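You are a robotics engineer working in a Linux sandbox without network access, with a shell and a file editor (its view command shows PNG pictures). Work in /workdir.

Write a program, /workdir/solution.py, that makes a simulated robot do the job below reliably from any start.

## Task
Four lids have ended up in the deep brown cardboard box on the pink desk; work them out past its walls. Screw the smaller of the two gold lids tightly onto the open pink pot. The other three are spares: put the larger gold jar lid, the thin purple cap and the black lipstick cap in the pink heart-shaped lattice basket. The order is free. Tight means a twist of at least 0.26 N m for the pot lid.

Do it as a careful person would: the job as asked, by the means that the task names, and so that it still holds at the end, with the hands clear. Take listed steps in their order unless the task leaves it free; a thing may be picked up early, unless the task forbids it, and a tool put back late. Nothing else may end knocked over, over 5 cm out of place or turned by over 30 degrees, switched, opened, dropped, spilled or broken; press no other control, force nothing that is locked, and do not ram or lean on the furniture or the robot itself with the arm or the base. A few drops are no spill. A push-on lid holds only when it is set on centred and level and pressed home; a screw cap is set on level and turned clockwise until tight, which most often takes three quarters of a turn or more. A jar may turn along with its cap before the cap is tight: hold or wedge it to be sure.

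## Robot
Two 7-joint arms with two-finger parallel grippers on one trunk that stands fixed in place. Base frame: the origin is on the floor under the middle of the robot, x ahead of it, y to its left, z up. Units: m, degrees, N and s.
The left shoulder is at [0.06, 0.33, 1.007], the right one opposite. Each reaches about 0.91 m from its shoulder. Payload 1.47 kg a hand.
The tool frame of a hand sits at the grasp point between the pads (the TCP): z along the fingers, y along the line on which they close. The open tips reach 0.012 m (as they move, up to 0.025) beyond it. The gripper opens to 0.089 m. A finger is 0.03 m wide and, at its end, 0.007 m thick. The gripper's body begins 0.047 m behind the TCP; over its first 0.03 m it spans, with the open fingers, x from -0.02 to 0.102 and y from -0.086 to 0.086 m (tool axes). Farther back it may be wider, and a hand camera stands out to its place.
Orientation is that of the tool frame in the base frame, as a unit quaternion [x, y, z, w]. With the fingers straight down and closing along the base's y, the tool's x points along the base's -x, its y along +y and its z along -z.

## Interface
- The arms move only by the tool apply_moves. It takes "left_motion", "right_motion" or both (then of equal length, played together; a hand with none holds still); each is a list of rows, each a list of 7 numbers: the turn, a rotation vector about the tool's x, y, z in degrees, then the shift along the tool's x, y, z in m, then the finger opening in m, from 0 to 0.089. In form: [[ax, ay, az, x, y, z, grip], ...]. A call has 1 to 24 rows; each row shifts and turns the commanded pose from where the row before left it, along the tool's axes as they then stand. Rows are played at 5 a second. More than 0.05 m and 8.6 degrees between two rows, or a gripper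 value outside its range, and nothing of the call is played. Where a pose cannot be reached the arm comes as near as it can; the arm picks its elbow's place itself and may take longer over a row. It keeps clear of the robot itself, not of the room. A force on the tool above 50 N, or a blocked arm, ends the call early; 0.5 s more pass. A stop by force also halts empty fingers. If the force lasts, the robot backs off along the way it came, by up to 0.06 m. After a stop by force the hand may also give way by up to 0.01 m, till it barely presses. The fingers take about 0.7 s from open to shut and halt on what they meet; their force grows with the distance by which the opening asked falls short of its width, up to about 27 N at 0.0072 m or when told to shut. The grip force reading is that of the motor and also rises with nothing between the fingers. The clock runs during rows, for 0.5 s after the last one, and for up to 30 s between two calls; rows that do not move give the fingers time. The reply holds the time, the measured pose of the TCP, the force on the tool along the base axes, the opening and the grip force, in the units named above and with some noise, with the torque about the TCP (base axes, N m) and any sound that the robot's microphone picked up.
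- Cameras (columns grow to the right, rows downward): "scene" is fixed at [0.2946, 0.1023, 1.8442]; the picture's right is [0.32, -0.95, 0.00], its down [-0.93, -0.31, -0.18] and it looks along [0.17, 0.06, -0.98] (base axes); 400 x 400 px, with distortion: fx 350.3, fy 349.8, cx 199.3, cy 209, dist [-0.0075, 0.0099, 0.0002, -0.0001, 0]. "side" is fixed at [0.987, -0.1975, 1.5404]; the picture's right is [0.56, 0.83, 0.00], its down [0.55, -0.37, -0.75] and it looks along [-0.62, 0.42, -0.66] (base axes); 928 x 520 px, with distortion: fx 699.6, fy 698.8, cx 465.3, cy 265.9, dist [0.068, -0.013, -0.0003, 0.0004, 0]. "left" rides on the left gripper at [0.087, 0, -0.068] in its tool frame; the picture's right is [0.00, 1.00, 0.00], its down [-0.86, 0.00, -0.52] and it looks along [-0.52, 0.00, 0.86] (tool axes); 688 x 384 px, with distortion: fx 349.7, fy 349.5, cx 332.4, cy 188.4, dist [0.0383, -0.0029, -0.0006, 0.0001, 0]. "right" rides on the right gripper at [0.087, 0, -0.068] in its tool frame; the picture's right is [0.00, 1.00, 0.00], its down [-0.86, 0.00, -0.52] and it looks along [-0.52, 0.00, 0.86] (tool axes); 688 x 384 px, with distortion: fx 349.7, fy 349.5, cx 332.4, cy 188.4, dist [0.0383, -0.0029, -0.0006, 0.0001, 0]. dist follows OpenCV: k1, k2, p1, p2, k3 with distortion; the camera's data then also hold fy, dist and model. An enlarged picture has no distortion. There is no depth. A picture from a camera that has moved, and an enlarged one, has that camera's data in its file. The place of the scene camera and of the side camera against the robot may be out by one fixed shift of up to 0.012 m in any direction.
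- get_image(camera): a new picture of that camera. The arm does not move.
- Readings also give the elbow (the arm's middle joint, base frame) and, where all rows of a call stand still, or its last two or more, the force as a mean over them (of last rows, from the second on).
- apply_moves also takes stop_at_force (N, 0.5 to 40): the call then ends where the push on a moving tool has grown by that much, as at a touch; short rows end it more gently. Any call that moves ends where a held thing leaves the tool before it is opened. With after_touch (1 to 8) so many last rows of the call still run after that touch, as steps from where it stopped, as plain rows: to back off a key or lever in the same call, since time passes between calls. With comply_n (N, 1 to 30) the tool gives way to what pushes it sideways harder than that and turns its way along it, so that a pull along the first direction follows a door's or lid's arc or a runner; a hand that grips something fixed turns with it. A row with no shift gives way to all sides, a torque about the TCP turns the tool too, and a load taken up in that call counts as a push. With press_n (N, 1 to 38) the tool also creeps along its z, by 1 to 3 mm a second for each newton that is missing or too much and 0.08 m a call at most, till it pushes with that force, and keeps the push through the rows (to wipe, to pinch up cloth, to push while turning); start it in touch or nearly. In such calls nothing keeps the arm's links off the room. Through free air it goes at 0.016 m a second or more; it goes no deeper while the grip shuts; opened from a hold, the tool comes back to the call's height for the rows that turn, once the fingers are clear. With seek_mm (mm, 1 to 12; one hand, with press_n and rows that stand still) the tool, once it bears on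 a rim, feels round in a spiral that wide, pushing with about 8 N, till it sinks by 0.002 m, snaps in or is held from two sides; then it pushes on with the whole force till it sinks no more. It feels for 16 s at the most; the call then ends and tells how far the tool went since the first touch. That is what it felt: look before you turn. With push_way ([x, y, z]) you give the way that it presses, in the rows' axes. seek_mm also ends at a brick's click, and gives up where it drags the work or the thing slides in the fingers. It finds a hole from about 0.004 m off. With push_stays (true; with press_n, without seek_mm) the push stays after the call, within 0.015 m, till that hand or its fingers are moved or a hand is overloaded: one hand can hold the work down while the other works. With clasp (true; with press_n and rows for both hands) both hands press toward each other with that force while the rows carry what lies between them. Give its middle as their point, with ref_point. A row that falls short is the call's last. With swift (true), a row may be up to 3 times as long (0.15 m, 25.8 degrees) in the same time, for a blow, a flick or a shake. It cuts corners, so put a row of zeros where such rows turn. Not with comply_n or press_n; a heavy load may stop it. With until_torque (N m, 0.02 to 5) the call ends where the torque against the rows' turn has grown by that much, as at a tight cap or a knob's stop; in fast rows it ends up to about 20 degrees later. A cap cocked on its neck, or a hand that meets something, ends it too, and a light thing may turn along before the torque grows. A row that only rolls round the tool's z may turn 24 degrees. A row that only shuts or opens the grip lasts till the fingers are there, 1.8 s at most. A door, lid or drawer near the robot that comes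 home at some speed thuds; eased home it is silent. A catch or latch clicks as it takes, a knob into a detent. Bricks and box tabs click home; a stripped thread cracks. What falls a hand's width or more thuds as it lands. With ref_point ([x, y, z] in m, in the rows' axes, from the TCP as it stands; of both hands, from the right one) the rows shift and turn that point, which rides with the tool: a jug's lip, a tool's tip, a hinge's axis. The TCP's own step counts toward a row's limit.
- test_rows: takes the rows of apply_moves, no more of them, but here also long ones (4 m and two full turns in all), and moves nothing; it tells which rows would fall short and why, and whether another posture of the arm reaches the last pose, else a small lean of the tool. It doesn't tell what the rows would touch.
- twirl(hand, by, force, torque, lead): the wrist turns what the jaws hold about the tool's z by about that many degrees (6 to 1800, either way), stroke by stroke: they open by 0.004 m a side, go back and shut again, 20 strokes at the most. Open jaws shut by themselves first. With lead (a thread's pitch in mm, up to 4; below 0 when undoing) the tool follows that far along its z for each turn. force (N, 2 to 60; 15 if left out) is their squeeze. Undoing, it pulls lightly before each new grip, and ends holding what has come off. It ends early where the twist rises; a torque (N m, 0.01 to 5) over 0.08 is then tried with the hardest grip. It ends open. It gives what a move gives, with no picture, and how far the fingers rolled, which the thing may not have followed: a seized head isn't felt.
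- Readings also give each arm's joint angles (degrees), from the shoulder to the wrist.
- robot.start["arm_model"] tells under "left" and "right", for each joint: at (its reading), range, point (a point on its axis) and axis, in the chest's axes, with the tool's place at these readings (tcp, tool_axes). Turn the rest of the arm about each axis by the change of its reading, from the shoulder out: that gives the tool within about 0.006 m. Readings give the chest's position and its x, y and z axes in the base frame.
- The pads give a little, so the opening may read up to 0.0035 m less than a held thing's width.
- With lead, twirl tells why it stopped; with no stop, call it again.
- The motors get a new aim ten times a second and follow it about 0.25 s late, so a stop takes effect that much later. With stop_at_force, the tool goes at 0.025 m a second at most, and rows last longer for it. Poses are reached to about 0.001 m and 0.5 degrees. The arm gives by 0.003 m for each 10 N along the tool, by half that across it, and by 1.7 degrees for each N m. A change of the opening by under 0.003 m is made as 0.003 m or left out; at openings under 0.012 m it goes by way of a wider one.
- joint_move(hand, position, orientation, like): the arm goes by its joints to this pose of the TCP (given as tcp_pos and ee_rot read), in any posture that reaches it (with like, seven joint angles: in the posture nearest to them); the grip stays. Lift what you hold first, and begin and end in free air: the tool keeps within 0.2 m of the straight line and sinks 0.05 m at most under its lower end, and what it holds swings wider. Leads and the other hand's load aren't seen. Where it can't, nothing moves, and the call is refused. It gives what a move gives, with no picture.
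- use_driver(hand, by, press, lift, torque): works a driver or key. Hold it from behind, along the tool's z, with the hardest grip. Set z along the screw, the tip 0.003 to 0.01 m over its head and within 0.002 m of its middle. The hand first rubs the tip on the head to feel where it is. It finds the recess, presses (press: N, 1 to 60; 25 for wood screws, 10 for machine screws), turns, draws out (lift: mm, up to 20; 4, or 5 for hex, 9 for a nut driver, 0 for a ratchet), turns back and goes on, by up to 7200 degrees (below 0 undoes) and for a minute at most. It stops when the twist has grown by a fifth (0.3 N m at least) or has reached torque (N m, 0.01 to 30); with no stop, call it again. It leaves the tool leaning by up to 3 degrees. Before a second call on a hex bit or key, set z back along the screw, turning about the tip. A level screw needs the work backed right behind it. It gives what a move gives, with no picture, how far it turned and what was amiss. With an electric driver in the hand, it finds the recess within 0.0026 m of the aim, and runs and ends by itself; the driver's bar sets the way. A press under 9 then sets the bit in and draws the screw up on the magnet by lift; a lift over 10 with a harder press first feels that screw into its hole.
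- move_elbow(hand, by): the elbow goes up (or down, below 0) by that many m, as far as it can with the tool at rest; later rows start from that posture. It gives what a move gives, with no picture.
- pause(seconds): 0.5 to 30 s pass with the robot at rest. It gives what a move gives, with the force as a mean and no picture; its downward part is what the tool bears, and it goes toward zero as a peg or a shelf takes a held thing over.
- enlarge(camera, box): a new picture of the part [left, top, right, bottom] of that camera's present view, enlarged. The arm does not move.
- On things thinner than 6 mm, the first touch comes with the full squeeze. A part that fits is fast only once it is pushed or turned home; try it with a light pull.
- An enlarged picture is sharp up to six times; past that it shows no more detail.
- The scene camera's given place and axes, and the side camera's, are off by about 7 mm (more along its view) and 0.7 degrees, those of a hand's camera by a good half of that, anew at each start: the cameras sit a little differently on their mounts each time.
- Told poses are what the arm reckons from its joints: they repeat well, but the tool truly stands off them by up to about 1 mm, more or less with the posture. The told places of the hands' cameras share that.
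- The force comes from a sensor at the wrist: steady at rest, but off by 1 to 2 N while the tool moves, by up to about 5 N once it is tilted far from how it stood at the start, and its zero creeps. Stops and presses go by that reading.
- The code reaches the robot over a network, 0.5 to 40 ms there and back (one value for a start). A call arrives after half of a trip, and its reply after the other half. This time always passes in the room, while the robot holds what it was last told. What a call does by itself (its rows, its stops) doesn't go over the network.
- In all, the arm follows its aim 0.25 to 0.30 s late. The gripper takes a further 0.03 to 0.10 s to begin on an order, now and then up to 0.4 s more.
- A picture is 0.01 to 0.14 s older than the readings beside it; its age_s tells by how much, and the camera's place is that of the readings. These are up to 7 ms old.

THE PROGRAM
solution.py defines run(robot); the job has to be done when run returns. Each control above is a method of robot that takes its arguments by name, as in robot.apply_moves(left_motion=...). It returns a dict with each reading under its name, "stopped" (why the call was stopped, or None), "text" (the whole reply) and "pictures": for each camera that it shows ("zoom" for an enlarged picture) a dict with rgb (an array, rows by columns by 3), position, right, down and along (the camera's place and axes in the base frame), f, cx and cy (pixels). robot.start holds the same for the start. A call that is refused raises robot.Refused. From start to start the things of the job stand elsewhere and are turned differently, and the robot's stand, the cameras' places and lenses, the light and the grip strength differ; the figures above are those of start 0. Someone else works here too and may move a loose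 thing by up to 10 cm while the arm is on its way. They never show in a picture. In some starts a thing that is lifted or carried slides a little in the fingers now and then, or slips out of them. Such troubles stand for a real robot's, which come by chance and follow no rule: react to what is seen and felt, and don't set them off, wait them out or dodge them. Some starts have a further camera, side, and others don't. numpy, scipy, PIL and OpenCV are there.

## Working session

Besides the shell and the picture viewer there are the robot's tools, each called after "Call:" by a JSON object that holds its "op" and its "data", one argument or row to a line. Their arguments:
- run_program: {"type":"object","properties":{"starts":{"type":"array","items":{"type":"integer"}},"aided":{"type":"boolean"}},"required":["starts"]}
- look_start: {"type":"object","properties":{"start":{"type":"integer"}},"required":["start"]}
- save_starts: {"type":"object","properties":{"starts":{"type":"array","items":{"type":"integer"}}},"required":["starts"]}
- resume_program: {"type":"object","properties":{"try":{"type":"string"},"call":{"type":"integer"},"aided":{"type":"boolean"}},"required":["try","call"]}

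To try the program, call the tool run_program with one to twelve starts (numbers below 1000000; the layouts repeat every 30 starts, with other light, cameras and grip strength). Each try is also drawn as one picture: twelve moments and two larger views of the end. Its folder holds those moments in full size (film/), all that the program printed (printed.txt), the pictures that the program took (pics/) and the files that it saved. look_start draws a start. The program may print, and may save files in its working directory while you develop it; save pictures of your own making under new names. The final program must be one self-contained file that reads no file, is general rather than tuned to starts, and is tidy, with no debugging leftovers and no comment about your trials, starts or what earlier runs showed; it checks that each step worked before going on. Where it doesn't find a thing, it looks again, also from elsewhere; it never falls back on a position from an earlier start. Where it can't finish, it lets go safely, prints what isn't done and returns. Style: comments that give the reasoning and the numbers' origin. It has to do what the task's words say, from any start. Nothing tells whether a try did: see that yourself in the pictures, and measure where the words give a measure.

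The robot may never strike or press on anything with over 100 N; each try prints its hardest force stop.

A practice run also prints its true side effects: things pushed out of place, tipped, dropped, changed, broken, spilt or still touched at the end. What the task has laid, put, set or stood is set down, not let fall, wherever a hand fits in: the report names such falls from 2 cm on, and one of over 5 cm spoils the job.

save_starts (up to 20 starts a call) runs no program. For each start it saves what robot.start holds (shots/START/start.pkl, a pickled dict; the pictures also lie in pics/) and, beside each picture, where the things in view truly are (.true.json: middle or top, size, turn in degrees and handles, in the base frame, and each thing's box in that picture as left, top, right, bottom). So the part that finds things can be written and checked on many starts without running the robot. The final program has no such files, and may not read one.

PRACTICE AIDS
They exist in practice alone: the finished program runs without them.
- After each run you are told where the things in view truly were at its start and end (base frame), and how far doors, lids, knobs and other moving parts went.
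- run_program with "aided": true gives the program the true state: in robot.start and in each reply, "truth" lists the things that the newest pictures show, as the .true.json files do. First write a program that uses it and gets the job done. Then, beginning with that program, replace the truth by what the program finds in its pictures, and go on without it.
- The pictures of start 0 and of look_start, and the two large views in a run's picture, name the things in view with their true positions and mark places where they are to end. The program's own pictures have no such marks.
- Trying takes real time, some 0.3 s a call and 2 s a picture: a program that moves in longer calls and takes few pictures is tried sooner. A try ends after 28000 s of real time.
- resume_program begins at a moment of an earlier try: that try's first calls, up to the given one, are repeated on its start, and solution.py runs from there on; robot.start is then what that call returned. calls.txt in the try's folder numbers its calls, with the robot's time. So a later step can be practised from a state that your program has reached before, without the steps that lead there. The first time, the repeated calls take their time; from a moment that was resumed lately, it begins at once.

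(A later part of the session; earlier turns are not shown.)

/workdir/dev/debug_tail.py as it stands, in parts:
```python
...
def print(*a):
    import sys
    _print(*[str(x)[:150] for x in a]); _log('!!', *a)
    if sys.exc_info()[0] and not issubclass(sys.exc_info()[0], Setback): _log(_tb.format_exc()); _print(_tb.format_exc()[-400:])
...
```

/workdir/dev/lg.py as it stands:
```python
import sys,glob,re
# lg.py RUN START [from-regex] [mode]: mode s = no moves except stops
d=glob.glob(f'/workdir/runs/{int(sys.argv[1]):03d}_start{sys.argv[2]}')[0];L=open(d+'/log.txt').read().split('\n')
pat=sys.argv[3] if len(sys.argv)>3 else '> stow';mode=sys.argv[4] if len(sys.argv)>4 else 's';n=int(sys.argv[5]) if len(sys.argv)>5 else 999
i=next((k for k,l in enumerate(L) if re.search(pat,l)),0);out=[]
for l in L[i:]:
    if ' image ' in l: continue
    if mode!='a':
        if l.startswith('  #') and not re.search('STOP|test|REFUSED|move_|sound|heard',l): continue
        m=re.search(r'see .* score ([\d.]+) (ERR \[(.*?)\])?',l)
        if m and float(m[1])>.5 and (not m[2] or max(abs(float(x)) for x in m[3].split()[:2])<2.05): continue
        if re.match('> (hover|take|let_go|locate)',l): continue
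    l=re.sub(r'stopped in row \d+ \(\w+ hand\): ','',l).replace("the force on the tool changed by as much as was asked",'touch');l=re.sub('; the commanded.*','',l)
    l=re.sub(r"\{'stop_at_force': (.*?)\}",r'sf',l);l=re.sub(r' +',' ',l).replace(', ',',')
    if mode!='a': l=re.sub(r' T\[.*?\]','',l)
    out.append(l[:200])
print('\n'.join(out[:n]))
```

```bash
cd /workdir; sed -n 330,470p dev/src/60_job.py
```

```text
        arm.set_grip(0.0)
        arm.hold = hold
        arm.check_hold()
        return rest

    def twist(self, arm, start):
        """Turn the lid stroke by stroke until it is snug, then in small steps."""
        rest, twist = self.regrip(arm, start), 0.0
        for _ in range(10):
            if twist < SNUG:
                arm.play([[0, 0, 4, 0, 0, 0, 0]] * int(TWIST_RANGE / 4), until_torque=SNUG)
            while spin_between(start.rot, arm.rot) < TWIST_RANGE - 2 and twist < TWIST_AIM:
                arm.play([[0, 0, 3, 0, 0, 0, 0]] + arm.still(2))
                twist = (rest - arm.read("wrist_torque")) @ start.rot[:, 2]
            self.turned += spin_between(start.rot, arm.rot)
            self.twisted = twist
            rest = self.regrip(arm, start)
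            if twist > TWIST_AIM:
                break

    def close_pot(self):
        desk = self.desk
        arm = desk.other(desk.basket_arm)
        desk.locate(arm, desk.pot_lid)
        if not arm.reaches(desk.pot_lid.centre):
            arm = desk.nearest(desk.pot_lid.centre)
        if not desk.lid_on_pot:
            self.pick(arm, desk.pot_lid, (0, 0, 0))
            if desk.pot_lid.upturned:
                self.turn_over(arm)
                arm = desk.other(arm)
            if desk.pot.axes is None:
                desk.locate(arm, desk.pot)
            self.seat_lid(arm)
        if not self.turned:
            self.run_down(arm)
        if not self.tight:
            self.tighten()
            desk.locate(arm, desk.pot_lid)
        if not desk.lid_on_pot:
            raise Setback("the lid is not on the pot")
        print(f"the pot lid is screwed on with a twist of {self.twisted:.2f} N m")

    def put_back(self, arm):
        pos, rot = arm.hold.origin
        if apart(arm.pos, pos) < 0.06:
            arm.glide(at_height(pos, max(arm.pos[2], pos[2] + LIFT)), rot)
        else:
            self.go(arm, at_height(pos, self.desk.level + 0.14), rot)
        self.feel_down(arm, pos, rot, 0.01)
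        self.let_go(arm)

    def make_safe(self):
        """Set down what is held, if possible where it was taken from, and lift the hands."""
        troubles = (Setback, self.desk.robot.Refused)
        for arm in self.desk.arms:
            with contextlib.suppress(*troubles):
                if arm.hold:
                    self.put_back(arm)
            with contextlib.suppress(*troubles):
                if arm.hold:
                    arm.glide(at_height(arm.pos, self.desk.level), stop_at_force=TOUCH)
                    self.let_go(arm)
            with contextlib.suppress(*troubles):
                self.withdraw(arm)

    def attempt(self, what, step):
        for _ in range(TRIES):
            try:
                step()
                return True
            except Exception as trouble:  # whatever it was, the hands are made safe and the rest of the job goes on
                print(f"{what}: {trouble}")
                self.make_safe()
                if isinstance(trouble, Impasse):
                    break
        return False


def run(robot):
    job = Job(robot)
    desk = job.desk
    # The jar lid goes first, to lie flat in the basket; the purple cap's shaded side could pass for the black cap.
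    spares = desk.jar_lid, *desk.caps
    steps = {f"put the {thing.name} in the basket": functools.partial(job.stow, thing) for thing in spares}
    steps["screw the lid onto the pot"] = job.close_pot
    if job.attempt("survey the desk", job.begin):
        for _ in range(ROUNDS):
            steps = {what: step for what, step in steps.items() if not job.attempt(what, step)}
    for arm in desk.arms:
        job.attempt(f"move the {arm.name} hand clear", arm.park)
    for what in steps:
        print(f"NOT DONE: {what}")
```

```bash
cd /workdir; sed -n 545,575p runs/031_start61/log.txt | cut -c1-220; echo; grep -n '!!' runs/031_start70/log.txt runs/031_start65/log.txt; python3 dev/lg.py 031 70 '> tighten' a 70
```

```text
  #334 t538.8 apply l n7 {'stop_at_force': 3.0} p[0.7177, 0.3644, 0.8598] a[345.   0.  -0.] F[0.0, -0.1, 0.0] T[0.02, 0.0, 0.0] w0.0212 g28.0 J7 152.8 e[0.3  0.3  1.18] H[-1.4 -0.  -0.3]/0/0  
  #335 t541.5 apply l n16 {'stop_at_force': 3.0} p[0.7195, 0.3654, 0.8446] a[345.   0.  -0.] F[0.3, 0.1, 0.5] T[-0.01, 0.05, -0.01] w0.0212 g27.3 J7 152.1 e[0.31 0.3  1.17] H[-1.6  0.  -0.5]/0/0 STOP stopped in row 11 (l
> let_go  left
  #336 t542.9 apply l n3  p[0.7191, 0.3654, 0.8442] a[345.   0.  -0.] F[0.3, -0.1, 0.3] T[0.0, 0.04, -0.01] w0.0283 g0.0 J7 152.0 e[0.31 0.3  1.17]   
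  #337 t544.4 apply l n5  p[0.719, 0.3656, 0.9154] a[345.   0.  -0.] F[0.2, -0.2, 0.0] T[0.03, 0.03, 0.01] w0.0283 g0.0 J7 153.2 e[0.3  0.3  1.18]   
  #338 t546.2 apply l n3  p[0.719, 0.3655, 0.9152] a[345.   0.  -0.] F[0.2, 0.0, -0.1] T[0.01, 0.02, 0.0] w0.0888 g0.1 J7 153.2 e[0.3  0.3  1.18]   
  #340 t551.5 apply l n24  p[0.6803, 0.3627, 1.0045] a[183.  31.  -0.] F[0.2, 0.1, 0.4] T[-0.02, 0.06, -0.01] w0.0888 g0.1 J7 -0.7 e[0.16 0.33 1.29]   
  #341 t552.5 apply l n2  p[0.6801, 0.3629, 0.9967] a[183.  31.  -0.] F[0.0, 0.3, 0.5] T[-0.03, 0.04, -0.02] w0.0888 g0.0 J7 -0.6 e[0.16 0.33 1.29]   
  #342 image left
   see lipstick cap [ 0.7215  0.3659  0.8138 19.3     0.    ] score 0.00 ERR [ 0.5  0.9 -0.2] tilt 0 yaw 59.0
   see lipstick cap None score 0.00 
   see lipstick cap [ 0.7366  0.4102  0.7898 -6.     90.    ] score 0.59 ERR [ 15.6  45.2 -24.2] tilt 0 yaw 59.0
   see basket [ 0.7136  0.337   0.7748 -0.125   0.    ] score 0.45 ERR [  0.6   0.  -61.2] tilt 0 yaw -90.0
   see jar lid [   0.712     0.3556    0.7858 -161.791     0.    ] score 0.90 ERR [ 0.   1.6 -0.2] tilt 0 yaw 51.0
   see purple cap [ 0.7157  0.304   0.8083 11.068   0.    ] score 0.80 ERR [0.7 1.  0.3] tilt 0 yaw 55.0
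!! put the lipstick cap in the basket: the lipstick cap is not in the basket
> make_safe 
> stow  lipstick cap
> locate  left lipstick cap
  #344 t555.9 apply l n5  p[0.6976, 0.4055, 0.9964] a[186.  31.  -0.] F[0.3, -0.1, 0.0] T[0.01, 0.03, 0.0] w0.0888 g0.0 J7 -2.5 e[0.18 0.34 1.28]   
  #345 image left
   see lipstick cap [ 0.741   0.4113  0.7898  7.75   90.    ] score 0.15 ERR [ 20.   46.3 -24.2] tilt 0 yaw 59.0
   see lipstick cap None score 0.00 
   see lipstick cap [0.7212 0.3652 0.8138 0.     0.    ] score 0.84 ERR [ 0.2  0.2 -0.2] tilt 0 yaw 59.0
   see basket [  0.713    0.3366   0.7748 180.       0.    ] score 0.46 ERR [ -0.   -0.4 -61.2] tilt 0 yaw -90.0
   see jar lid [   0.7115    0.3548    0.7858 -161.791     0.    ] score 0.94 ERR [-0.5  0.8 -0.2] tilt 0 yaw 51.0
   see purple cap [ 0.7148  0.3034  0.8083 11.068   0.    ] score 0.85 ERR [-0.2  0.4  0.3] tilt 0 yaw 55.0
> close_pot 
> locate  right pot lid
  #347 t561.1 apply l n13  p[0.3405, 0.3293, 1.1973] a[180.   0.   0.] F[0.1, -0.1, 0.2] T[0.01, 0.03, -0.01] w0.0888 g0.1 J7 1.4 e[-0.05  0.34  1.28]   
  #349 t564.2 apply r n13  p[0.614, -0.1037, 0.9966] a[202.  31.   0.] F[-0.7, -0.6, 0.2] T[0.07, -0.06, 0.0] w0.0888 g0.0 J7 -0.6 e[ 0.13 -0.3   1.29]   

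runs/031_start70/log.txt:477:!! screw the lid onto the pot: stopped in row 5 (left hand): the arm was blocked; the commanded pose is now the measured one
runs/031_start70/log.txt:521:!! screw the lid onto the pot: the pot lid slipped out of the fingers
runs/031_start70/log.txt:599:!! the pot lid is screwed on with a twist of 0.44 N m
runs/031_start65/log.txt:271:!! put the lipstick cap in the basket: the lipstick cap slipped out of the fingers
runs/031_start65/log.txt:388:!! put the lipstick cap in the basket: the fingertips did not come down on the lipstick cap
runs/031_start65/log.txt:416:!! put the lipstick cap in the basket: the hand has no room at the lipstick cap
runs/031_start65/log.txt:517:!! put the lipstick cap in the basket: the lipstick cap slipped out of the fingers
runs/031_start65/log.txt:665:!! the pot lid is screwed on with a twist of 0.41 N m
runs/031_start65/log.txt:774:!! put the lipstick cap in the basket: the lipstick cap slipped out of the fingers
runs/031_start65/log.txt:865:!! put the lipstick cap in the basket: the lipstick cap is not to be seen on the desk
runs/031_start65/log.txt:868:!! NOT DONE: put the lipstick cap in the basket
> tighten 
> hover right pot lid 
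 plan_tightening [ 0.5522 -0.1889 0.8337] [160. 0. 0.] room 0.0120 w0.0 [(array([ 0.5614,-0.2146,0.8518]),array([156.,-20.,-20.])),(array([ 0.5493,-0.1864,0.8155]),array([113.,62.,0.]))]
 #260 t519.1 apply r n10 p[0.5514,-0.1895,0.9147] a[159. 0. 0.] F[0.0,0.1,0.2] T[-0.02,0.01,-0.01] w0.0889 g0.0 J7 35.9 e[ 0.16 -0.3 1.28] 
 see pot lid [ 0.5524 -0.1902 0.8192 150.4363 0. ] score 0.62 ERR [ 0.4 -2.2 2.2] tilt 0 yaw 176.0
 see pot lid None score 0.00 
 see pot lid [ 0.5482 -0.1879 0.8192 0. 0. ] score 0.81 ERR [-3.8 0.1 2.2] tilt 0 yaw 176.0
 #262 t521.1 apply r n6 p[0.5516,-0.1894,0.9151] a[159. 0. 0.] F[0.0,0.2,0.3] T[-0.04,0.02,-0.01] w0.0889 g0.1 J7 35.9 e[ 0.16 -0.3 1.28] 
 LOAD -0.20
> grip_lid right 
 #263 t522.5 apply r n3 p[0.5515,-0.1894,0.9151] a[159. 0. 0.] F[0.2,0.3,0.2] T[-0.04,0.05,-0.01] w0.0741 g0.1 J7 35.9 e[ 0.16 -0.3 1.28] 
 #264 t526.3 apply r n5 sf p[0.5481,-0.1874,0.8456] a[159. -0. 0.] F[0.0,0.0,0.4] T[0.0,0.02,0.0] w0.0741 g0.0 J7 35.3 e[ 0.19 -0.29 1.27] 
 #265 t528.5 apply r n8 sf p[0.5482,-0.1883,0.8338] a[159. 0. 0.] F[0.0,0.0,0.4] T[-0.01,0.03,0.0] w0.0741 g0.1 J7 35.6 e[ 0.19 -0.29 1.27] 
> take right pot lid 
 #266 t529.9 apply r n3 p[0.5482,-0.1882,0.8342] a[159. 0. 0.] F[0.0,-0.1,0.4] T[0.01,0.0,0.0] w0.0608 g28.1 J7 35.6 e[ 0.19 -0.29 1.27] 
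> stand_by left 
 #267 t531.2 apply l n3 p[0.3403,0.3305,1.1961] a[180. 0. -0.] F[0.2,0.6,-0.5] T[-0.11,0.04,0.0] w0.0729 g0.0 J7 11.7 e[-0.04 0.4 1.28] 
 #269 t534.8 apply l n13 p[0.4966,-0.0648,1.0061] a[113. 62. 0.] F[0.3,0.7,0.1] T[-0.03,0.02,-0.1] w0.0729 g0.1 J7 -118.6 e[0.24 0.42 1.23] 
 #270 t537.5 move_ l n0 {'by': 0.15} p[0.4971,-0.0646,1.0054] a[113. 62. 0.] F[0.1,0.5,-0.5] T[-0.09,-0.01,-0.07] w0.0729 g0.1 J7 -57.3 e[0.23 0.42 1.24] 
 #271 t540.5 move_ l n0 {'by': 0.15} p[0.4971,-0.0646,1.0053] a[113. 62. 0.] F[0.1,0.5,-0.3] T[-0.06,0.0,-0.08] w0.0729 g0.0 J7 -57.3 e[0.23 0.42 1.24] 
 #273 t542.1 apply l n5 p[0.494,-0.0691,0.8998] a[113. 62. -1.] F[-0.1,0.6,-0.3] T[-0.07,-0.02,-0.06] w0.0729 g0.1 J7 -65.5 e[0.3 0.42 1.17] STOP the arm was blocked
!! screw the lid onto the pot: the arm was blocked
> make_safe 
 #274 t543.3 apply l n3 p[0.495,-0.0668,0.9134] a[113. 62. -0.] F[0.4,0.7,-0.2] T[-0.06,0.03,-0.12] w0.0729 g0.1 J7 -64.2 e[0.29 0.42 1.18] 
 #275 t544.7 apply l n3 p[0.495,-0.0668,0.9134] a[113. 62. -0.] F[0.5,0.7,-0.3] T[-0.08,0.02,-0.14] w0.0889 g0.0 J7 -64.2 e[0.29 0.42 1.18] 
> put_back right
 #276 t546.1 apply r n4 p[0.5478,-0.1881,0.8643] a[159. 0. 0.] F[0.2,0.3,-1.3] T[-0.03,0.04,0.0] w0.0608 g27.7 J7 35.9 e[ 0.18 -0.29 1.28] H[ 4.4 -0.7 2.3]/0/0 
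 #277 t547.8 apply r n3 sf p[0.5481,-0.188,0.8459] a[159. 0. 0.] F[0.1,0.2,-1.1] T[-0.04,0.04,-0.01] w0.0608 g28.1 J7 35.7 e[ 0.18 -0.29 1.27] H[ 4.2 -0.5 1.9]/0/0 
 #278 t549.9 apply r n13 sf p[0.5486,-0.1881,0.8341] a[159. 0. 0.] F[0.5,0.3,0.2] T[-0.03,0.03,-0.01] w0.0608 g28.3 J7 35.6 e[ 0.19 -0.29 1.27] H[ 3.6 -0.4 2.1]/0/0 STOP touch
> let_go right
 #279 t551.3 apply r n3 p[0.5486,-0.1881,0.8341] a[159. 0. 0.] F[0.3,0.5,0.5] T[-0.08,0.06,-0.01] w0.0679 g0.1 J7 35.6 e[ 0.19 -0.29 1.27] 
 #280 t552.9 apply r n5 p[0.5482,-0.188,0.9152] a[159. 0. 0.] F[0.4,0.3,0.0] T[-0.05,0.08,0.01] w0.0679 g0.1 J7 36.2 e[ 0.16 -0.3 1.29] 
 #281 t554.3 apply r n3 p[0.5482,-0.1879,0.9152] a[159. 0. 0.] F[0.3,0.3,0.1] T[-0.06,0.06,0.01] w0.0889 g0.1 J7 36.2 e[ 0.16 -0.3 1.29] 
> close_pot 
> locate right pot lid
 #282 t556.3 move_ l n0 {'by': 0.15} p[0.485,-0.0801,0.9272] a[112. 63. -1.] F[0.3,0.7,-0.4] T[-0.08,0.01,-0.11] w0.0889 g0.0 J7 -42.3 e[0.27 0.4 1.2 ] STOP stopped (left hand): the arm was blocked
 #284 t560.0 apply l n15 p[0.3394,0.3305,1.197] a[180. 0. 0.] F[0.4,0.8,-0.4] T[-0.13,0.05,-0.01] w0.0889 g0.0 J7 22.4 e[-0.02 0.45 1.27] 
 #286 t562.8 apply r n11 p[0.5111,-0.1993,0.997] a[196. 31. -0.] F[-0.1,0.5,0.2] T[-0.07,0.01,-0.04] w0.0889 g0.1 J7 3.0 e[ 0.02 -0.35 1.3 ] 
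 see pot lid [ 0.5513 -0.1901 0.8192 136.4303 0. ] score 1.00 ERR [-0.7 -1.1 2.2] tilt 0 yaw 175.0
> tighten 
> hover right pot lid 
 plan_tightening [ 0.5513 -0.1901 0.8337] [159. 0. 0.] room 0.0120 w0.0 [(array([ 0.5487,-0.2114,0.8518]),array([156.,-25.,-14.])),(array([ 0.5293,-0.1876,0.8155]),array([129.,62.,0.]))]
 #289 t572.0 apply r n12 p[0.5515,-0.1897,0.9152] a[159. -0. -0.] F[-0.2,0.4,0.2] T[-0.06,-0.02,0.01] w0.0889 g0.1 J7 36.3 e[ 0.16 -0.3 1.29] 
 see pot lid [ 0.5482 -0.1887 0.8192 136.4303 0. ] score 0.76 ERR [-3.8 0.3 2.2] tilt 0 yaw 175.0
 #291 t574.0 apply r n6 p[0.5515,-0.1897,0.9152] a[159. -0. -0.] F[-0.1,0.2,0.2] T[-0.04,-0.01,0.0] w0.0889 g0.1 J7 36.3 e[ 0.16 -0.3 1.29] 
 LOAD -0.22
> grip_lid right 
 #292 t575.4 apply r n3 p[0.5515,-0.1897,0.9152] a[159. -0. -0.] F[0.0,0.3,0.3] T[-0.04,0.01,0.0] w0.0741 g0.1 J7 36.3 e[ 0.16 -0.3 1.29] 
 #293 t579.1 apply r n5 sf p[0.548,-0.1889,0.8458] a[159. -0. -0.] F[0.1,0.3,0.3] T[-0.06,0.02,0.01] w0.0741 g0.0 J7 36.2 e[ 0.19 -0.29 1.27] 
 #294 t581.5 apply r n9 sf p[0.5487,-0.1888,0.834] a[159. 0. 0.] F[0.1,0.4,0.2] T[-0.07,0.03,0.01] w0.0741 g0.2 J7 36.2 e[ 0.19 -0.29 1.27] 
> take right pot lid 
 #295 t582.9 apply r n3 p[0.5488,-0.1888,0.8343] a[159. 0. 0.] F[0.1,0.2,0.4] T[-0.05,0.02,0.0] w0.0608 g27.6 J7 36.2 e[ 0.19 -0.29 1.27] 
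> stand_by left 
 #296 t584.3 apply l n3 p[0.3396,0.3306,1.1969] a[180. 0. 0.] F[0.5,0.7,0.0] T[-0.11,0.06,-0.01] w0.0729 g0.1 J7 22.4 e[-0.02 0.45 1.27] 
 #297 t585.6 move_ l n0 {'by': 0.15} p[0.3397,0.3306,1.1968] a[180. -0. 0.] F[0.3,0.5,-0.1] T[-0.09,0.03,-0.01] w0.0729 g0.2 J7 9.7 e[-0.04 0.39 1.28] 
 #299 t589.1 apply l n13 p[0.4606,-0.0839,1.0028] a[129. 62. -0.] F[0.3,0.6,-0.2] T[-0.05,0.02,-0.12] w0.0729 g0.1 J7 -23.3 e[0.16 0.33 1.29] 
 #300 t590.2 move_ l n0 {'by': 0.15} p[0.4608,-0.0837,1.003] a[129. 62. -0.] F[0.2,0.7,-0.3] T[-0.07,0.0,-0.12] w0.0729 g0.1 J7 -7.7 e[0.14 0.31 1.29] 
 #302 t591.8 apply l n5 p[0.445,-0.0846,0.885] a[129. 62. 0.] F[0.1,0.7,-0.4] T[-0.07,-0.01,-0.11] w0.0729 g0.0 J7 -43.3 e[0.28 0.31 1.21] 
 #303 t592.8 move_ l n0 {'by': 0.15} p[0.4454,-0.0845,0.8852] a[129. 62. 0.] F[0.0,0.7,-0.1] T[-0.04,0.01,-0.1] w0.0729 g0.1 J7 -41.4 e[0.27 0.31 1.21] 
 #304 t594.0 apply r n3 p[0.5476,-0.1886,0.8448] a[159. -0. 0.] F[0.2,0.3,-1.2] T[-0.06,0.05,0.0] w0.0608 g27.8 J7 36.6 e[ 0.19 -0.29 1.27] H[ 4.1 -0.9 1.7]/1/1 
 #305 t595.8 apply r n6 p[0.5476,-0.1886,0.8448] a[159. -0. 0.] F[0.2,0.4,-1.2] T[-0.07,0.04,0.01] w0.0608 g27.4 J7 36.6 e[ 0.19 -0.29 1.27] H[ 4.1 -0.9 1.7]/1/1 
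 LOAD 1.21
 #306 t597.0 apply r n3 p[0.5482,-0.1889,0.8645] a[159. -0. -0.] F[0.1,0.1,-0.1] T[-0.02,0.02,0.0] w0.0312 g3.2 J7 36.3 e[ 0.18 -0.29 1.28] H[ 4.6 -8.7 32.4]/0/1 STOP the held thing left the tool
!! screw the lid onto the pot: the pot lid slipped out of the fingers
> make_safe 
 #307 t598.1 apply l n3 p[0.4455,-0.0843,0.915] a[129. 62. 0.] F[0.0,0.5,0.0] T[-0.02,0.01,-0.09] w0.0729 g0.0 J7 -43.3 e[0.26 0.32 1.23] 
 #308 t599.5 apply l n3 p[0.4455,-0.0843,0.915] a[129. 62. 0.] F[0.3,0.6,-0.1] T[-0.03,0.03,-0.12] w0.0889 g0.0 J7 -43.2 e[0.26 0.32 1.23] 
 #309 t600.9 apply r n4 p[0.5482,-0.1892,0.9154] a[159. -0. -0.] F[0.5,0.1,0.1] T[-0.01,0.09,-0.01] w0.0 g21.6 J7 36.5 e[ 0.16 -0.3 1.29] 
 #310 t602.7 apply r n3 p[0.5483,-0.1892,0.9153] a[159. -0. -0.] F[0.4,0.1,0.0] T[-0.02,0.07,0.0] w0.0889 g0.1 J7 36.5 e[ 0.16 -0.3 1.29] 
> close_pot 
```

```bash
cd /workdir; ls runs/031_start70/film runs/030_start70/film; sed -n 472,478p runs/031_start70/log.txt | cut -c1-400; grep -n "def plan_tightening" -A62 dev/src/30_plan.py
```

```text
runs/030_start70/film:
00_0s.png
01_31s.png
02_80s.png
03_107s.png
04_154s.png
05_199s.png
06_281s.png
07_353s.png
08_496s.png
09_615s.png
10_802s.png
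11_869s.png

runs/031_start70/film:
00_0s.png
01_32s.png
02_76s.png
03_110s.png
04_146s.png
05_189s.png
06_241s.png
07_303s.png
08_378s.png
09_474s.png
10_584s.png
11_698s.png
  #267 t531.2 apply l n3  p[0.3403, 0.3305, 1.1961] a[180.   0.  -0.] F[0.2, 0.6, -0.5] T[-0.11, 0.04, 0.0] w0.0729 g0.0 J7 11.7 e[-0.04  0.4   1.28]   
  #269 t534.8 apply l n13  p[0.4966, -0.0648, 1.0061] a[113.  62.   0.] F[0.3, 0.7, 0.1] T[-0.03, 0.02, -0.1] w0.0729 g0.1 J7 -118.6 e[0.24 0.42 1.23]   
  #270 t537.5 move_ l n0 {'by': 0.15} p[0.4971, -0.0646, 1.0054] a[113.  62.   0.] F[0.1, 0.5, -0.5] T[-0.09, -0.01, -0.07] w0.0729 g0.1 J7 -57.3 e[0.23 0.42 1.24]   
  #271 t540.5 move_ l n0 {'by': 0.15} p[0.4971, -0.0646, 1.0053] a[113.  62.   0.] F[0.1, 0.5, -0.3] T[-0.06, 0.0, -0.08] w0.0729 g0.0 J7 -57.3 e[0.23 0.42 1.24]   
  #273 t542.1 apply l n5  p[0.494, -0.0691, 0.8998] a[113.  62.  -1.] F[-0.1, 0.6, -0.3] T[-0.07, -0.02, -0.06] w0.0729 g0.1 J7 -65.5 e[0.3  0.42 1.17]  STOP stopped in row 5 (left hand): the arm was blocked; the commanded pose is now the measured one 
!! screw the lid onto the pot: stopped in row 5 (left hand): the arm was blocked; the commanded pose is now the measured one
> make_safe 
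250:def plan_tightening(turner, holder, pot, pos, obstacles):
251-    """The turner lifts the pot by its lid and leans away; the holder takes its body from the side, camera up.
252-    Gives the turner's plan on the standing pot; its way holds the plans of both hands in the air."""
253-    foot = pot.centre - pot.length / 2 * Z
254-    above_foot = pos[2] - foot[2]
255-    side = np.sign(holder.shoulder[1] - turner.shoulder[1])
256-    open_hand, shut_hand = hand_shape(opening_for(pot.width)), hand_shape(pot.width)
257-
258-    def poses(toward, camera, back):
259-        tip_over = turn(heading(toward - 90), POT_TILT)
260-        axis, out = tip_over @ Z, rotate(tip_over, heading(toward))
261-        base = foot + 0.025 * Z - np.multiply.outer(back, X)  # low, so that a slip does no harm
262-        # The holder's pads reach from 4 mm under the foot to 9 mm under the lid, and 7 mm past the pot's axis.
263-        return ((base + above_foot * axis, tip_over @ hand_rotation(toward + camera)),
264-                (base + 0.012 * axis + 0.010 * out, np.stack([axis, np.cross(axis, out), -out], -1)))
265-
266-    def gap(toward, camera, back, spin):
267-        (turn_pos, turn_rot), holding = poses(toward, camera, back)
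268-        return np.min([room(pos, hand_rotation(toward + camera + spin), open_hand, obstacles),
269-                       room(pos + LIFT * Z, hand_rotation(toward + camera + spin / 2), shut_hand, obstacles),
270-                       room(turn_pos, turn_rot, shut_hand, obstacles),
271-                       room(turn_pos, turn_rot @ turn(Z, TWIST_RANGE), shut_hand, obstacles),
272-                       room(*holding, open_hand, obstacles)], axis=0)
273-
274-    def merit(toward, camera, back, spin):
275-        turning, (hold_pos, hold_rot) = poses(toward, camera, back)
276-        # Pointing straight away from its shoulder keeps the holder's elbow up, but its wrist must not come too near.
277-        cramp = np.maximum(0.33 - apart(hold_pos - holder.wrist_back * hold_rot[..., 2], holder.shoulder), 0)
278-        least = gap(toward, camera, back, spin)
279-        return (least - 5 * np.maximum(0.005 - least, 0) - 0.4 * back - 2 * cramp**2 - 0.00002 * np.abs(spin)
280-                - 0.0001 * np.abs(wrap(toward - bearing(holder.shoulder - foot)))
281-                - turner.strain(pos + LIFT * Z, hand_rotation(toward + camera + spin))
282-                - turner.strain(*turning) - holder.strain(hold_pos, hold_rot))
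283-
284-    # All through the twist the turner's camera points away from the holder's to within 55 degrees.
285-    choice = best_choice(merit, sorted((85 * side, 135 * side)), (TWIST_RANGE - 55, 55), (0, 0.025), (-70, 70))
286-    toward, camera, _, spin = choice
287-    return Plan(pos, hand_rotation(toward + camera + spin), gap(*choice), [Plan(*pose) for pose in poses(*choice[:3])])
```

View /workdir/runs/030_start70/film.png

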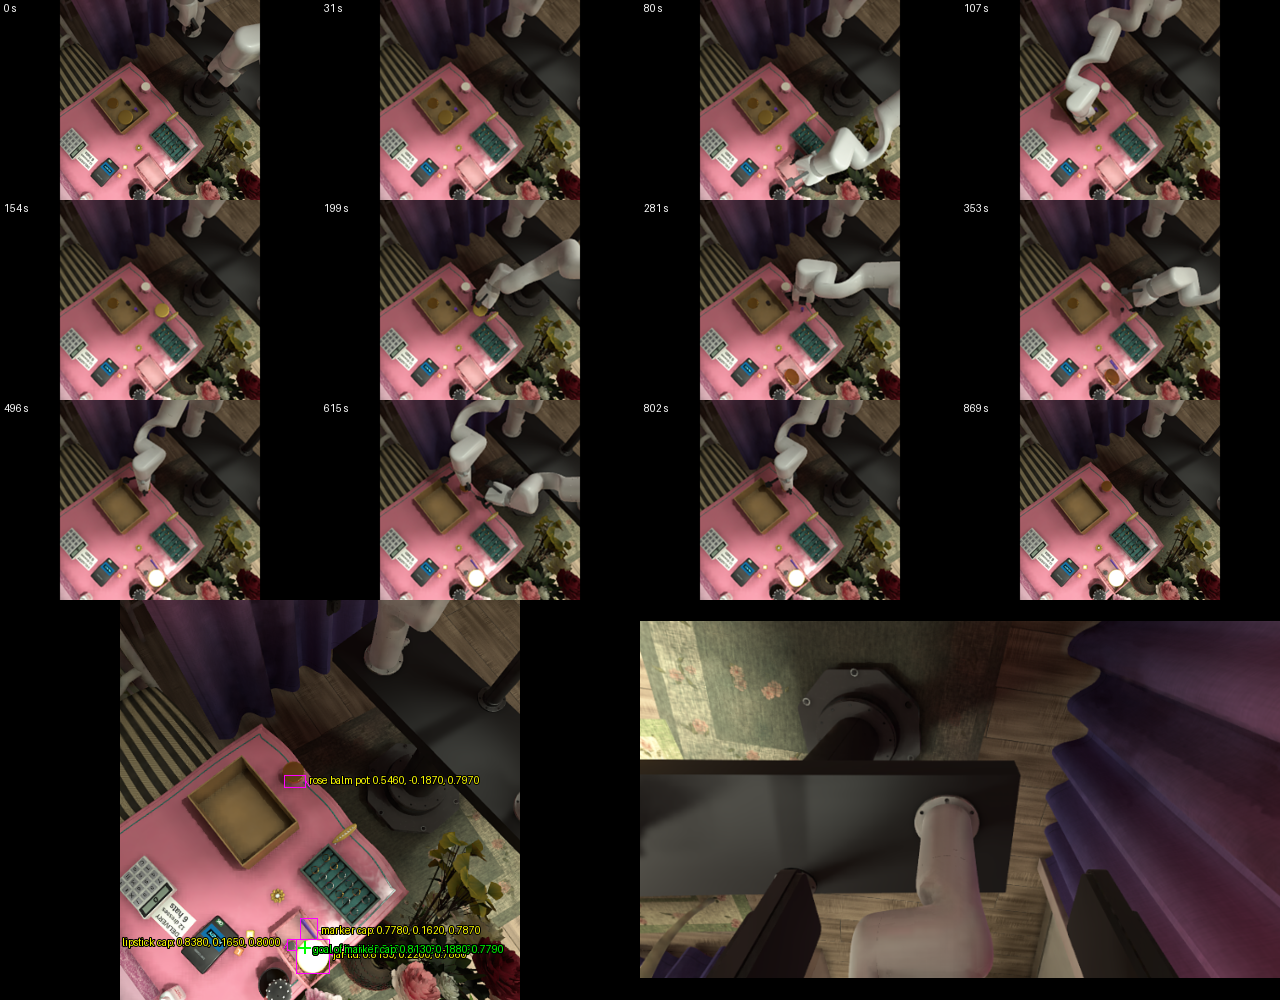

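```bash
cd /workdir; awk '$2>480 && $2<640 {printf "%s:%s:%s  ", $1,$2,substr($4,1,5)}' runs/030_start70/calls.txt; ls runs/030_start70/pics | grep png | tail -22 | tr '\n' ' '
```

```text
260:481.3:apply  261:483.1:apply  262:484.5:apply  263:485.9:apply  264:488.1:apply  265:489.5:apply  266:496.3:apply  267:498.1:apply  268:499.7:apply  269:501.1:apply  270:505.2:test_  271:507.8:apply  272:507.8:get_i  273:509.7:apply  274:511.1:apply  275:514.9:apply  276:517.3:apply  277:518.7:apply  278:520.1:apply  279:520.1:test_  280:523.4:apply  281:524.3:move_  282:524.4:test_  283:526.0:apply  284:526.9:move_  285:528.1:apply  286:529.9:apply  287:531.1:apply  288:532.9:apply  289:534.1:apply  290:534.9:apply  291:536.7:apply  292:538.5:apply  293:539.9:apply  294:541.3:apply  295:542.7:apply  296:544.5:apply  297:546.3:apply  298:548.5:apply  299:549.9:apply  300:551.5:apply  301:553.1:apply  302:554.1:move_  303:554.1:test_  304:558.2:apply  305:558.2:test_  306:561.0:apply  307:561.0:get_i  308:565.0:test_  309:567.8:apply  310:567.8:get_i  311:569.7:apply  312:571.1:apply  313:574.9:apply  314:577.2:apply  315:578.6:apply  316:580.0:apply  317:580.1:test_  318:583.4:apply  319:584.9:move_  320:584.9:test_  321:586.5:apply  322:587.5:move_  323:588.7:apply  324:590.5:apply  325:591.7:apply  326:593.5:apply  327:594.7:apply  328:595.5:apply  329:597.3:apply  330:599.1:apply  331:600.5:apply  332:601.9:apply  333:603.3:apply  334:605.1:apply  335:606.8:apply  336:609.0:apply  337:610.4:apply  338:612.0:apply  339:613.6:apply  340:614.7:move_  341:614.7:test_  342:618.7:apply  343:618.7:test_  344:621.5:apply  345:621.5:get_i  346:625.5:test_  347:628.3:apply  348:628.3:get_i  349:630.2:apply  350:631.6:apply  351:635.4:apply  352:637.6:apply  353:639.0:apply  233_left.png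 243_left.png 248_left.png 259_left.png 262_left.png 268_right.png 271_right.png 282_right.png 285_right.png 295_right.png 312_right.png 349_right.png 352_right.png 389_right.png 392_right.png 428_right.png 432_right.png 468_right.png 471_right.png 496_right.png 499_right.png 549_right.png 
```

```bash
cd /workdir; cat > solution.py <<'E'
def run(robot):
    s=robot.start
    for k in s:
        if k.startswith(('left','right')) and 'joint' not in k: print(k,s[k])
    print([(t['name'],t.get('centre'),t.get('tilt')) for t in s.get('truth',[]) if 'pot' in t['name']])
    for c in ('left','right','scene'): robot.get_image(camera=c)
E
```

```text
(no output)
```

Call:
{"op": "resume_program", "data": {
  "try": "030_start70",
  "call": 292,
  "aided": true
}}

```text
start 70: the program ran to its end; ended at 539 s after 3 calls; force stops 0; side effects: rose balm was pushed out of place; rose balm/cap is still touched; picture: runs/032_start70/film.png
truly, at the start (base frame, m): rose balm pot middle [0.552, -0.189, 0.797], turned 122.0 degrees; jar lid middle [0.745, -0.13, 0.786], turned -90.0 degrees; lattice basket top [0.813, 0.187, 0.779], turned -90.0 degrees; lipstick cap middle [0.685, -0.18, 0.8], turned -90.0 degrees; marker cap middle [0.675, -0.12, 0.808], turned -90.0 degrees; gold hair clip middle [0.545, 0.032, 0.78], turned -2.0 degrees; finger ring middle [0.627, 0.082, 0.798], turned -84.0 degrees; finger ring middle [0.629, 0.051, 0.798], turned -79.0 degrees; finger ring middle [0.627, 0.113, 0.798], turned -93.0 degrees; finger ring middle [0.627, 0.144, 0.798], turned -94.0 degrees; finger ring middle [0.625, 0.171, 0.798], turned -78.0 degrees; finger ring middle [0.621, 0.201, 0.798], turned -88.0 degrees; ring tray middle [0.646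, 0.129, 0.791], turned -87.0 degrees; finger ring middle [0.668, 0.084, 0.798], turned -81.0 degrees; finger ring middle [0.672, 0.057, 0.798], turned -82.0 degrees; finger ring middle [0.669, 0.114, 0.798], turned -80.0 degrees
truly, at the end (base frame, m): rose balm pot middle [0.554, -0.199, 0.819], turned 111.0 degrees; jar lid middle [0.815, 0.22, 0.786], turned 80.0 degrees; lattice basket top [0.813, 0.188, 0.779], turned -91.0 degrees; lipstick cap middle [0.838, 0.165, 0.8], turned 71.0 degrees; marker cap middle [0.778, 0.162, 0.787], turned 0.0 degrees; pot lid middle [0.558, -0.208, 0.837], turned 104.0 degrees; open mailing box middle [0.72, -0.18, 0.82], turned -90.0 degrees; gold hair clip middle [0.545, 0.033, 0.78], turned -2.0 degrees; finger ring middle [0.629, 0.051, 0.798], turned -79.0 degrees; finger ring middle [0.627, 0.082, 0.798], turned -84.0 degrees; finger ring middle [0.672, 0.057, 0.798], turned -82.0 degrees; finger ring middle [0.668, 0.084, 0.798], turned -81.0 degrees; finger ring middle [0.627, 0.113, 0.798], turned -93.0 degrees; finger ring middle [0.669, 0.114, 0.798], turned -80.0 degrees; ring tray middle [0.646, 0.129, 0.791], turned -87.0 degrees; finger ring middle [0.627, 0.144, 0.798], turned -94.0 degrees
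truly, parts that move: calculator clear key slides from 0 (shut) to 3 (open) mm: -0 at the start, -0 to -0 on the way, -0 at the end; calculator one key slides from 0 (shut) to 3 (open) mm: -0 at the start, -0 to -0 on the way, -0 at the end; calculator four key slides from 0 (shut) to 3 (open) mm: -0 at the start, -0 to -0 on the way, -0 at the end; calculator seven key slides from 0 (shut) to 3 (open) mm: -0 at the start, -0 to -0 on the way, -0 at the end; calculator zero key slides from 0 (shut) to 3 (open) mm: -0 at the start, -0 to -0 on the way, -0 at the end; calculator two key slides from 0 (shut) to 3 (open) mm: -0 at the start, -0 to -0 on the way, -0 at the end; calculator five key slides from 0 (shut) to 3 (open) mm: -0 at the start, -0 to -0 on the way, -0 at the end; calculator eight key slides from 0 (shut) to 3 (open) mm: -0 at the start, -0 to -0 on the way, -0 at the end
left_tcp_pos [0.5192, -0.1157, 0.8576]
left_ee_rot [0.715, -0.474, 0.427, 0.285]
left_wrist_force [0.3, 0.6, 0.0]
left_mean force [0.15, 0.48, -0.09]
left_wrist_torque [-0.03, 0.03, -0.11]
left_gripper_width 0.0733
left_gripper_force 0.0
left_elbow [0.275, 0.3061, 1.2119]
right_tcp_pos [0.5619, -0.2159, 0.8516]
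right_ee_rot [0.956, -0.168, -0.133, -0.2]
right_wrist_force [-0.4, 0.1, -1.2]
right_mean force [-0.33, 0.1, -1.09]
right_wrist_torque [-0.06, -0.06, -0.02]
right_gripper_width 0.0608
right_gripper_force 27.3
right_elbow [0.2249, -0.321, 1.2539]
[('rose balm pot', [0.554, -0.199, 0.819], 27), ('pot lid', [0.558, -0.208, 0.837], 28)]
```

```bash
cd /workdir; cat > solution.py <<'E'
def run(robot):
    s=robot.start
    print(s.get('stopped'),[ (k,s[k]) for k in s if k.startswith('left')])
E
```

```text
(no output)
```

Call:
{"op": "resume_program", "data": {
  "try": "030_start70",
  "call": 290
}}

```text
start 70: the program ran to its end; ended at 535 s after 0 calls; force stops 0; side effects: rose balm was pushed out of place; rose balm/cap is still touched; picture: runs/033_start70/film.png
truly, at the start (base frame, m): rose balm pot middle [0.552, -0.189, 0.797], turned 122.0 degrees; jar lid middle [0.745, -0.13, 0.786], turned -90.0 degrees; lattice basket top [0.813, 0.187, 0.779], turned -90.0 degrees; lipstick cap middle [0.685, -0.18, 0.8], turned -90.0 degrees; marker cap middle [0.675, -0.12, 0.808], turned -90.0 degrees; gold hair clip middle [0.545, 0.032, 0.78], turned -2.0 degrees; finger ring middle [0.627, 0.082, 0.798], turned -84.0 degrees; finger ring middle [0.629, 0.051, 0.798], turned -79.0 degrees; finger ring middle [0.627, 0.113, 0.798], turned -93.0 degrees; finger ring middle [0.627, 0.144, 0.798], turned -94.0 degrees; finger ring middle [0.625, 0.171, 0.798], turned -78.0 degrees; finger ring middle [0.621, 0.201, 0.798], turned -88.0 degrees; ring tray middle [0.646, 0.129, 0.791], turned -87.0 degrees; finger ring middle [0.668, 0.084, 0.798], turned -81.0 degrees; finger ring middle [0.672, 0.057, 0.798], turned -82.0 degrees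; finger ring middle [0.669, 0.114, 0.798], turned -80.0 degrees
truly, at the end (base frame, m): rose balm pot middle [0.554, -0.199, 0.819], turned 111.0 degrees; jar lid middle [0.815, 0.22, 0.786], turned 80.0 degrees; lattice basket top [0.813, 0.188, 0.779], turned -91.0 degrees; lipstick cap middle [0.838, 0.165, 0.8], turned 71.0 degrees; marker cap middle [0.778, 0.162, 0.787], turned 0.0 degrees; pot lid middle [0.558, -0.208, 0.837], turned 104.0 degrees; open mailing box middle [0.72, -0.18, 0.82], turned -90.0 degrees; gold hair clip middle [0.545, 0.033, 0.78], turned -2.0 degrees; finger ring middle [0.629, 0.051, 0.798], turned -79.0 degrees; finger ring middle [0.627, 0.082, 0.798], turned -84.0 degrees; finger ring middle [0.672, 0.057, 0.798], turned -82.0 degrees; finger ring middle [0.668, 0.084, 0.798], turned -81.0 degrees; finger ring middle [0.627, 0.113, 0.798], turned -93.0 degrees; finger ring middle [0.669, 0.114, 0.798], turned -80.0 degrees; ring tray middle [0.646, 0.129, 0.791], turned -87.0 degrees; finger ring middle [0.627, 0.144, 0.798], turned -94.0 degrees
truly, parts that move: calculator clear key slides from 0 (shut) to 3 (open) mm: -0 at the start, -0 to -0 on the way, -0 at the end; calculator one key slides from 0 (shut) to 3 (open) mm: -0 at the start, -0 to -0 on the way, -0 at the end; calculator four key slides from 0 (shut) to 3 (open) mm: -0 at the start, -0 to -0 on the way, -0 at the end; calculator seven key slides from 0 (shut) to 3 (open) mm: -0 at the start, -0 to -0 on the way, -0 at the end; calculator zero key slides from 0 (shut) to 3 (open) mm: -0 at the start, -0 to -0 on the way, -0 at the end; calculator two key slides from 0 (shut) to 3 (open) mm: -0 at the start, -0 to -0 on the way, -0 at the end; calculator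 five key slides from 0 (shut) to 3 (open) mm: -0 at the start, -0 to -0 on the way, -0 at the end; calculator eight key slides from 0 (shut) to 3 (open) mm: -0 at the start, -0 to -0 on the way, -0 at the end
None [('left_tcp_pos', [0.5192, -0.1154, 0.8576]), ('left_ee_rot', [0.715, -0.473, 0.428, 0.285]), ('left_wrist_force', [0.6, 0.6, 0.0]), ('left_wrist_torque', [-0.04, 0.05, -0.14]), ('left_gripper_width', 0.0725), ('left_gripper_force', 0.0), ('left_joint angles', [175.5, -39.5, -129.6, 109.0, 135.1, 11.3, -174.9]), ('left_elbow', [0.275, 0.3059, 1.212]), ('left hand out of reach, approached as far as the arm can', 'row 1 (row 1: joint 1, 7 at its end (1 is at the shoulder); short by 0.02 m and 0.0 degrees)'), ("left joints allow a turn about the tool's z of", [0.0, -360.0])]
```

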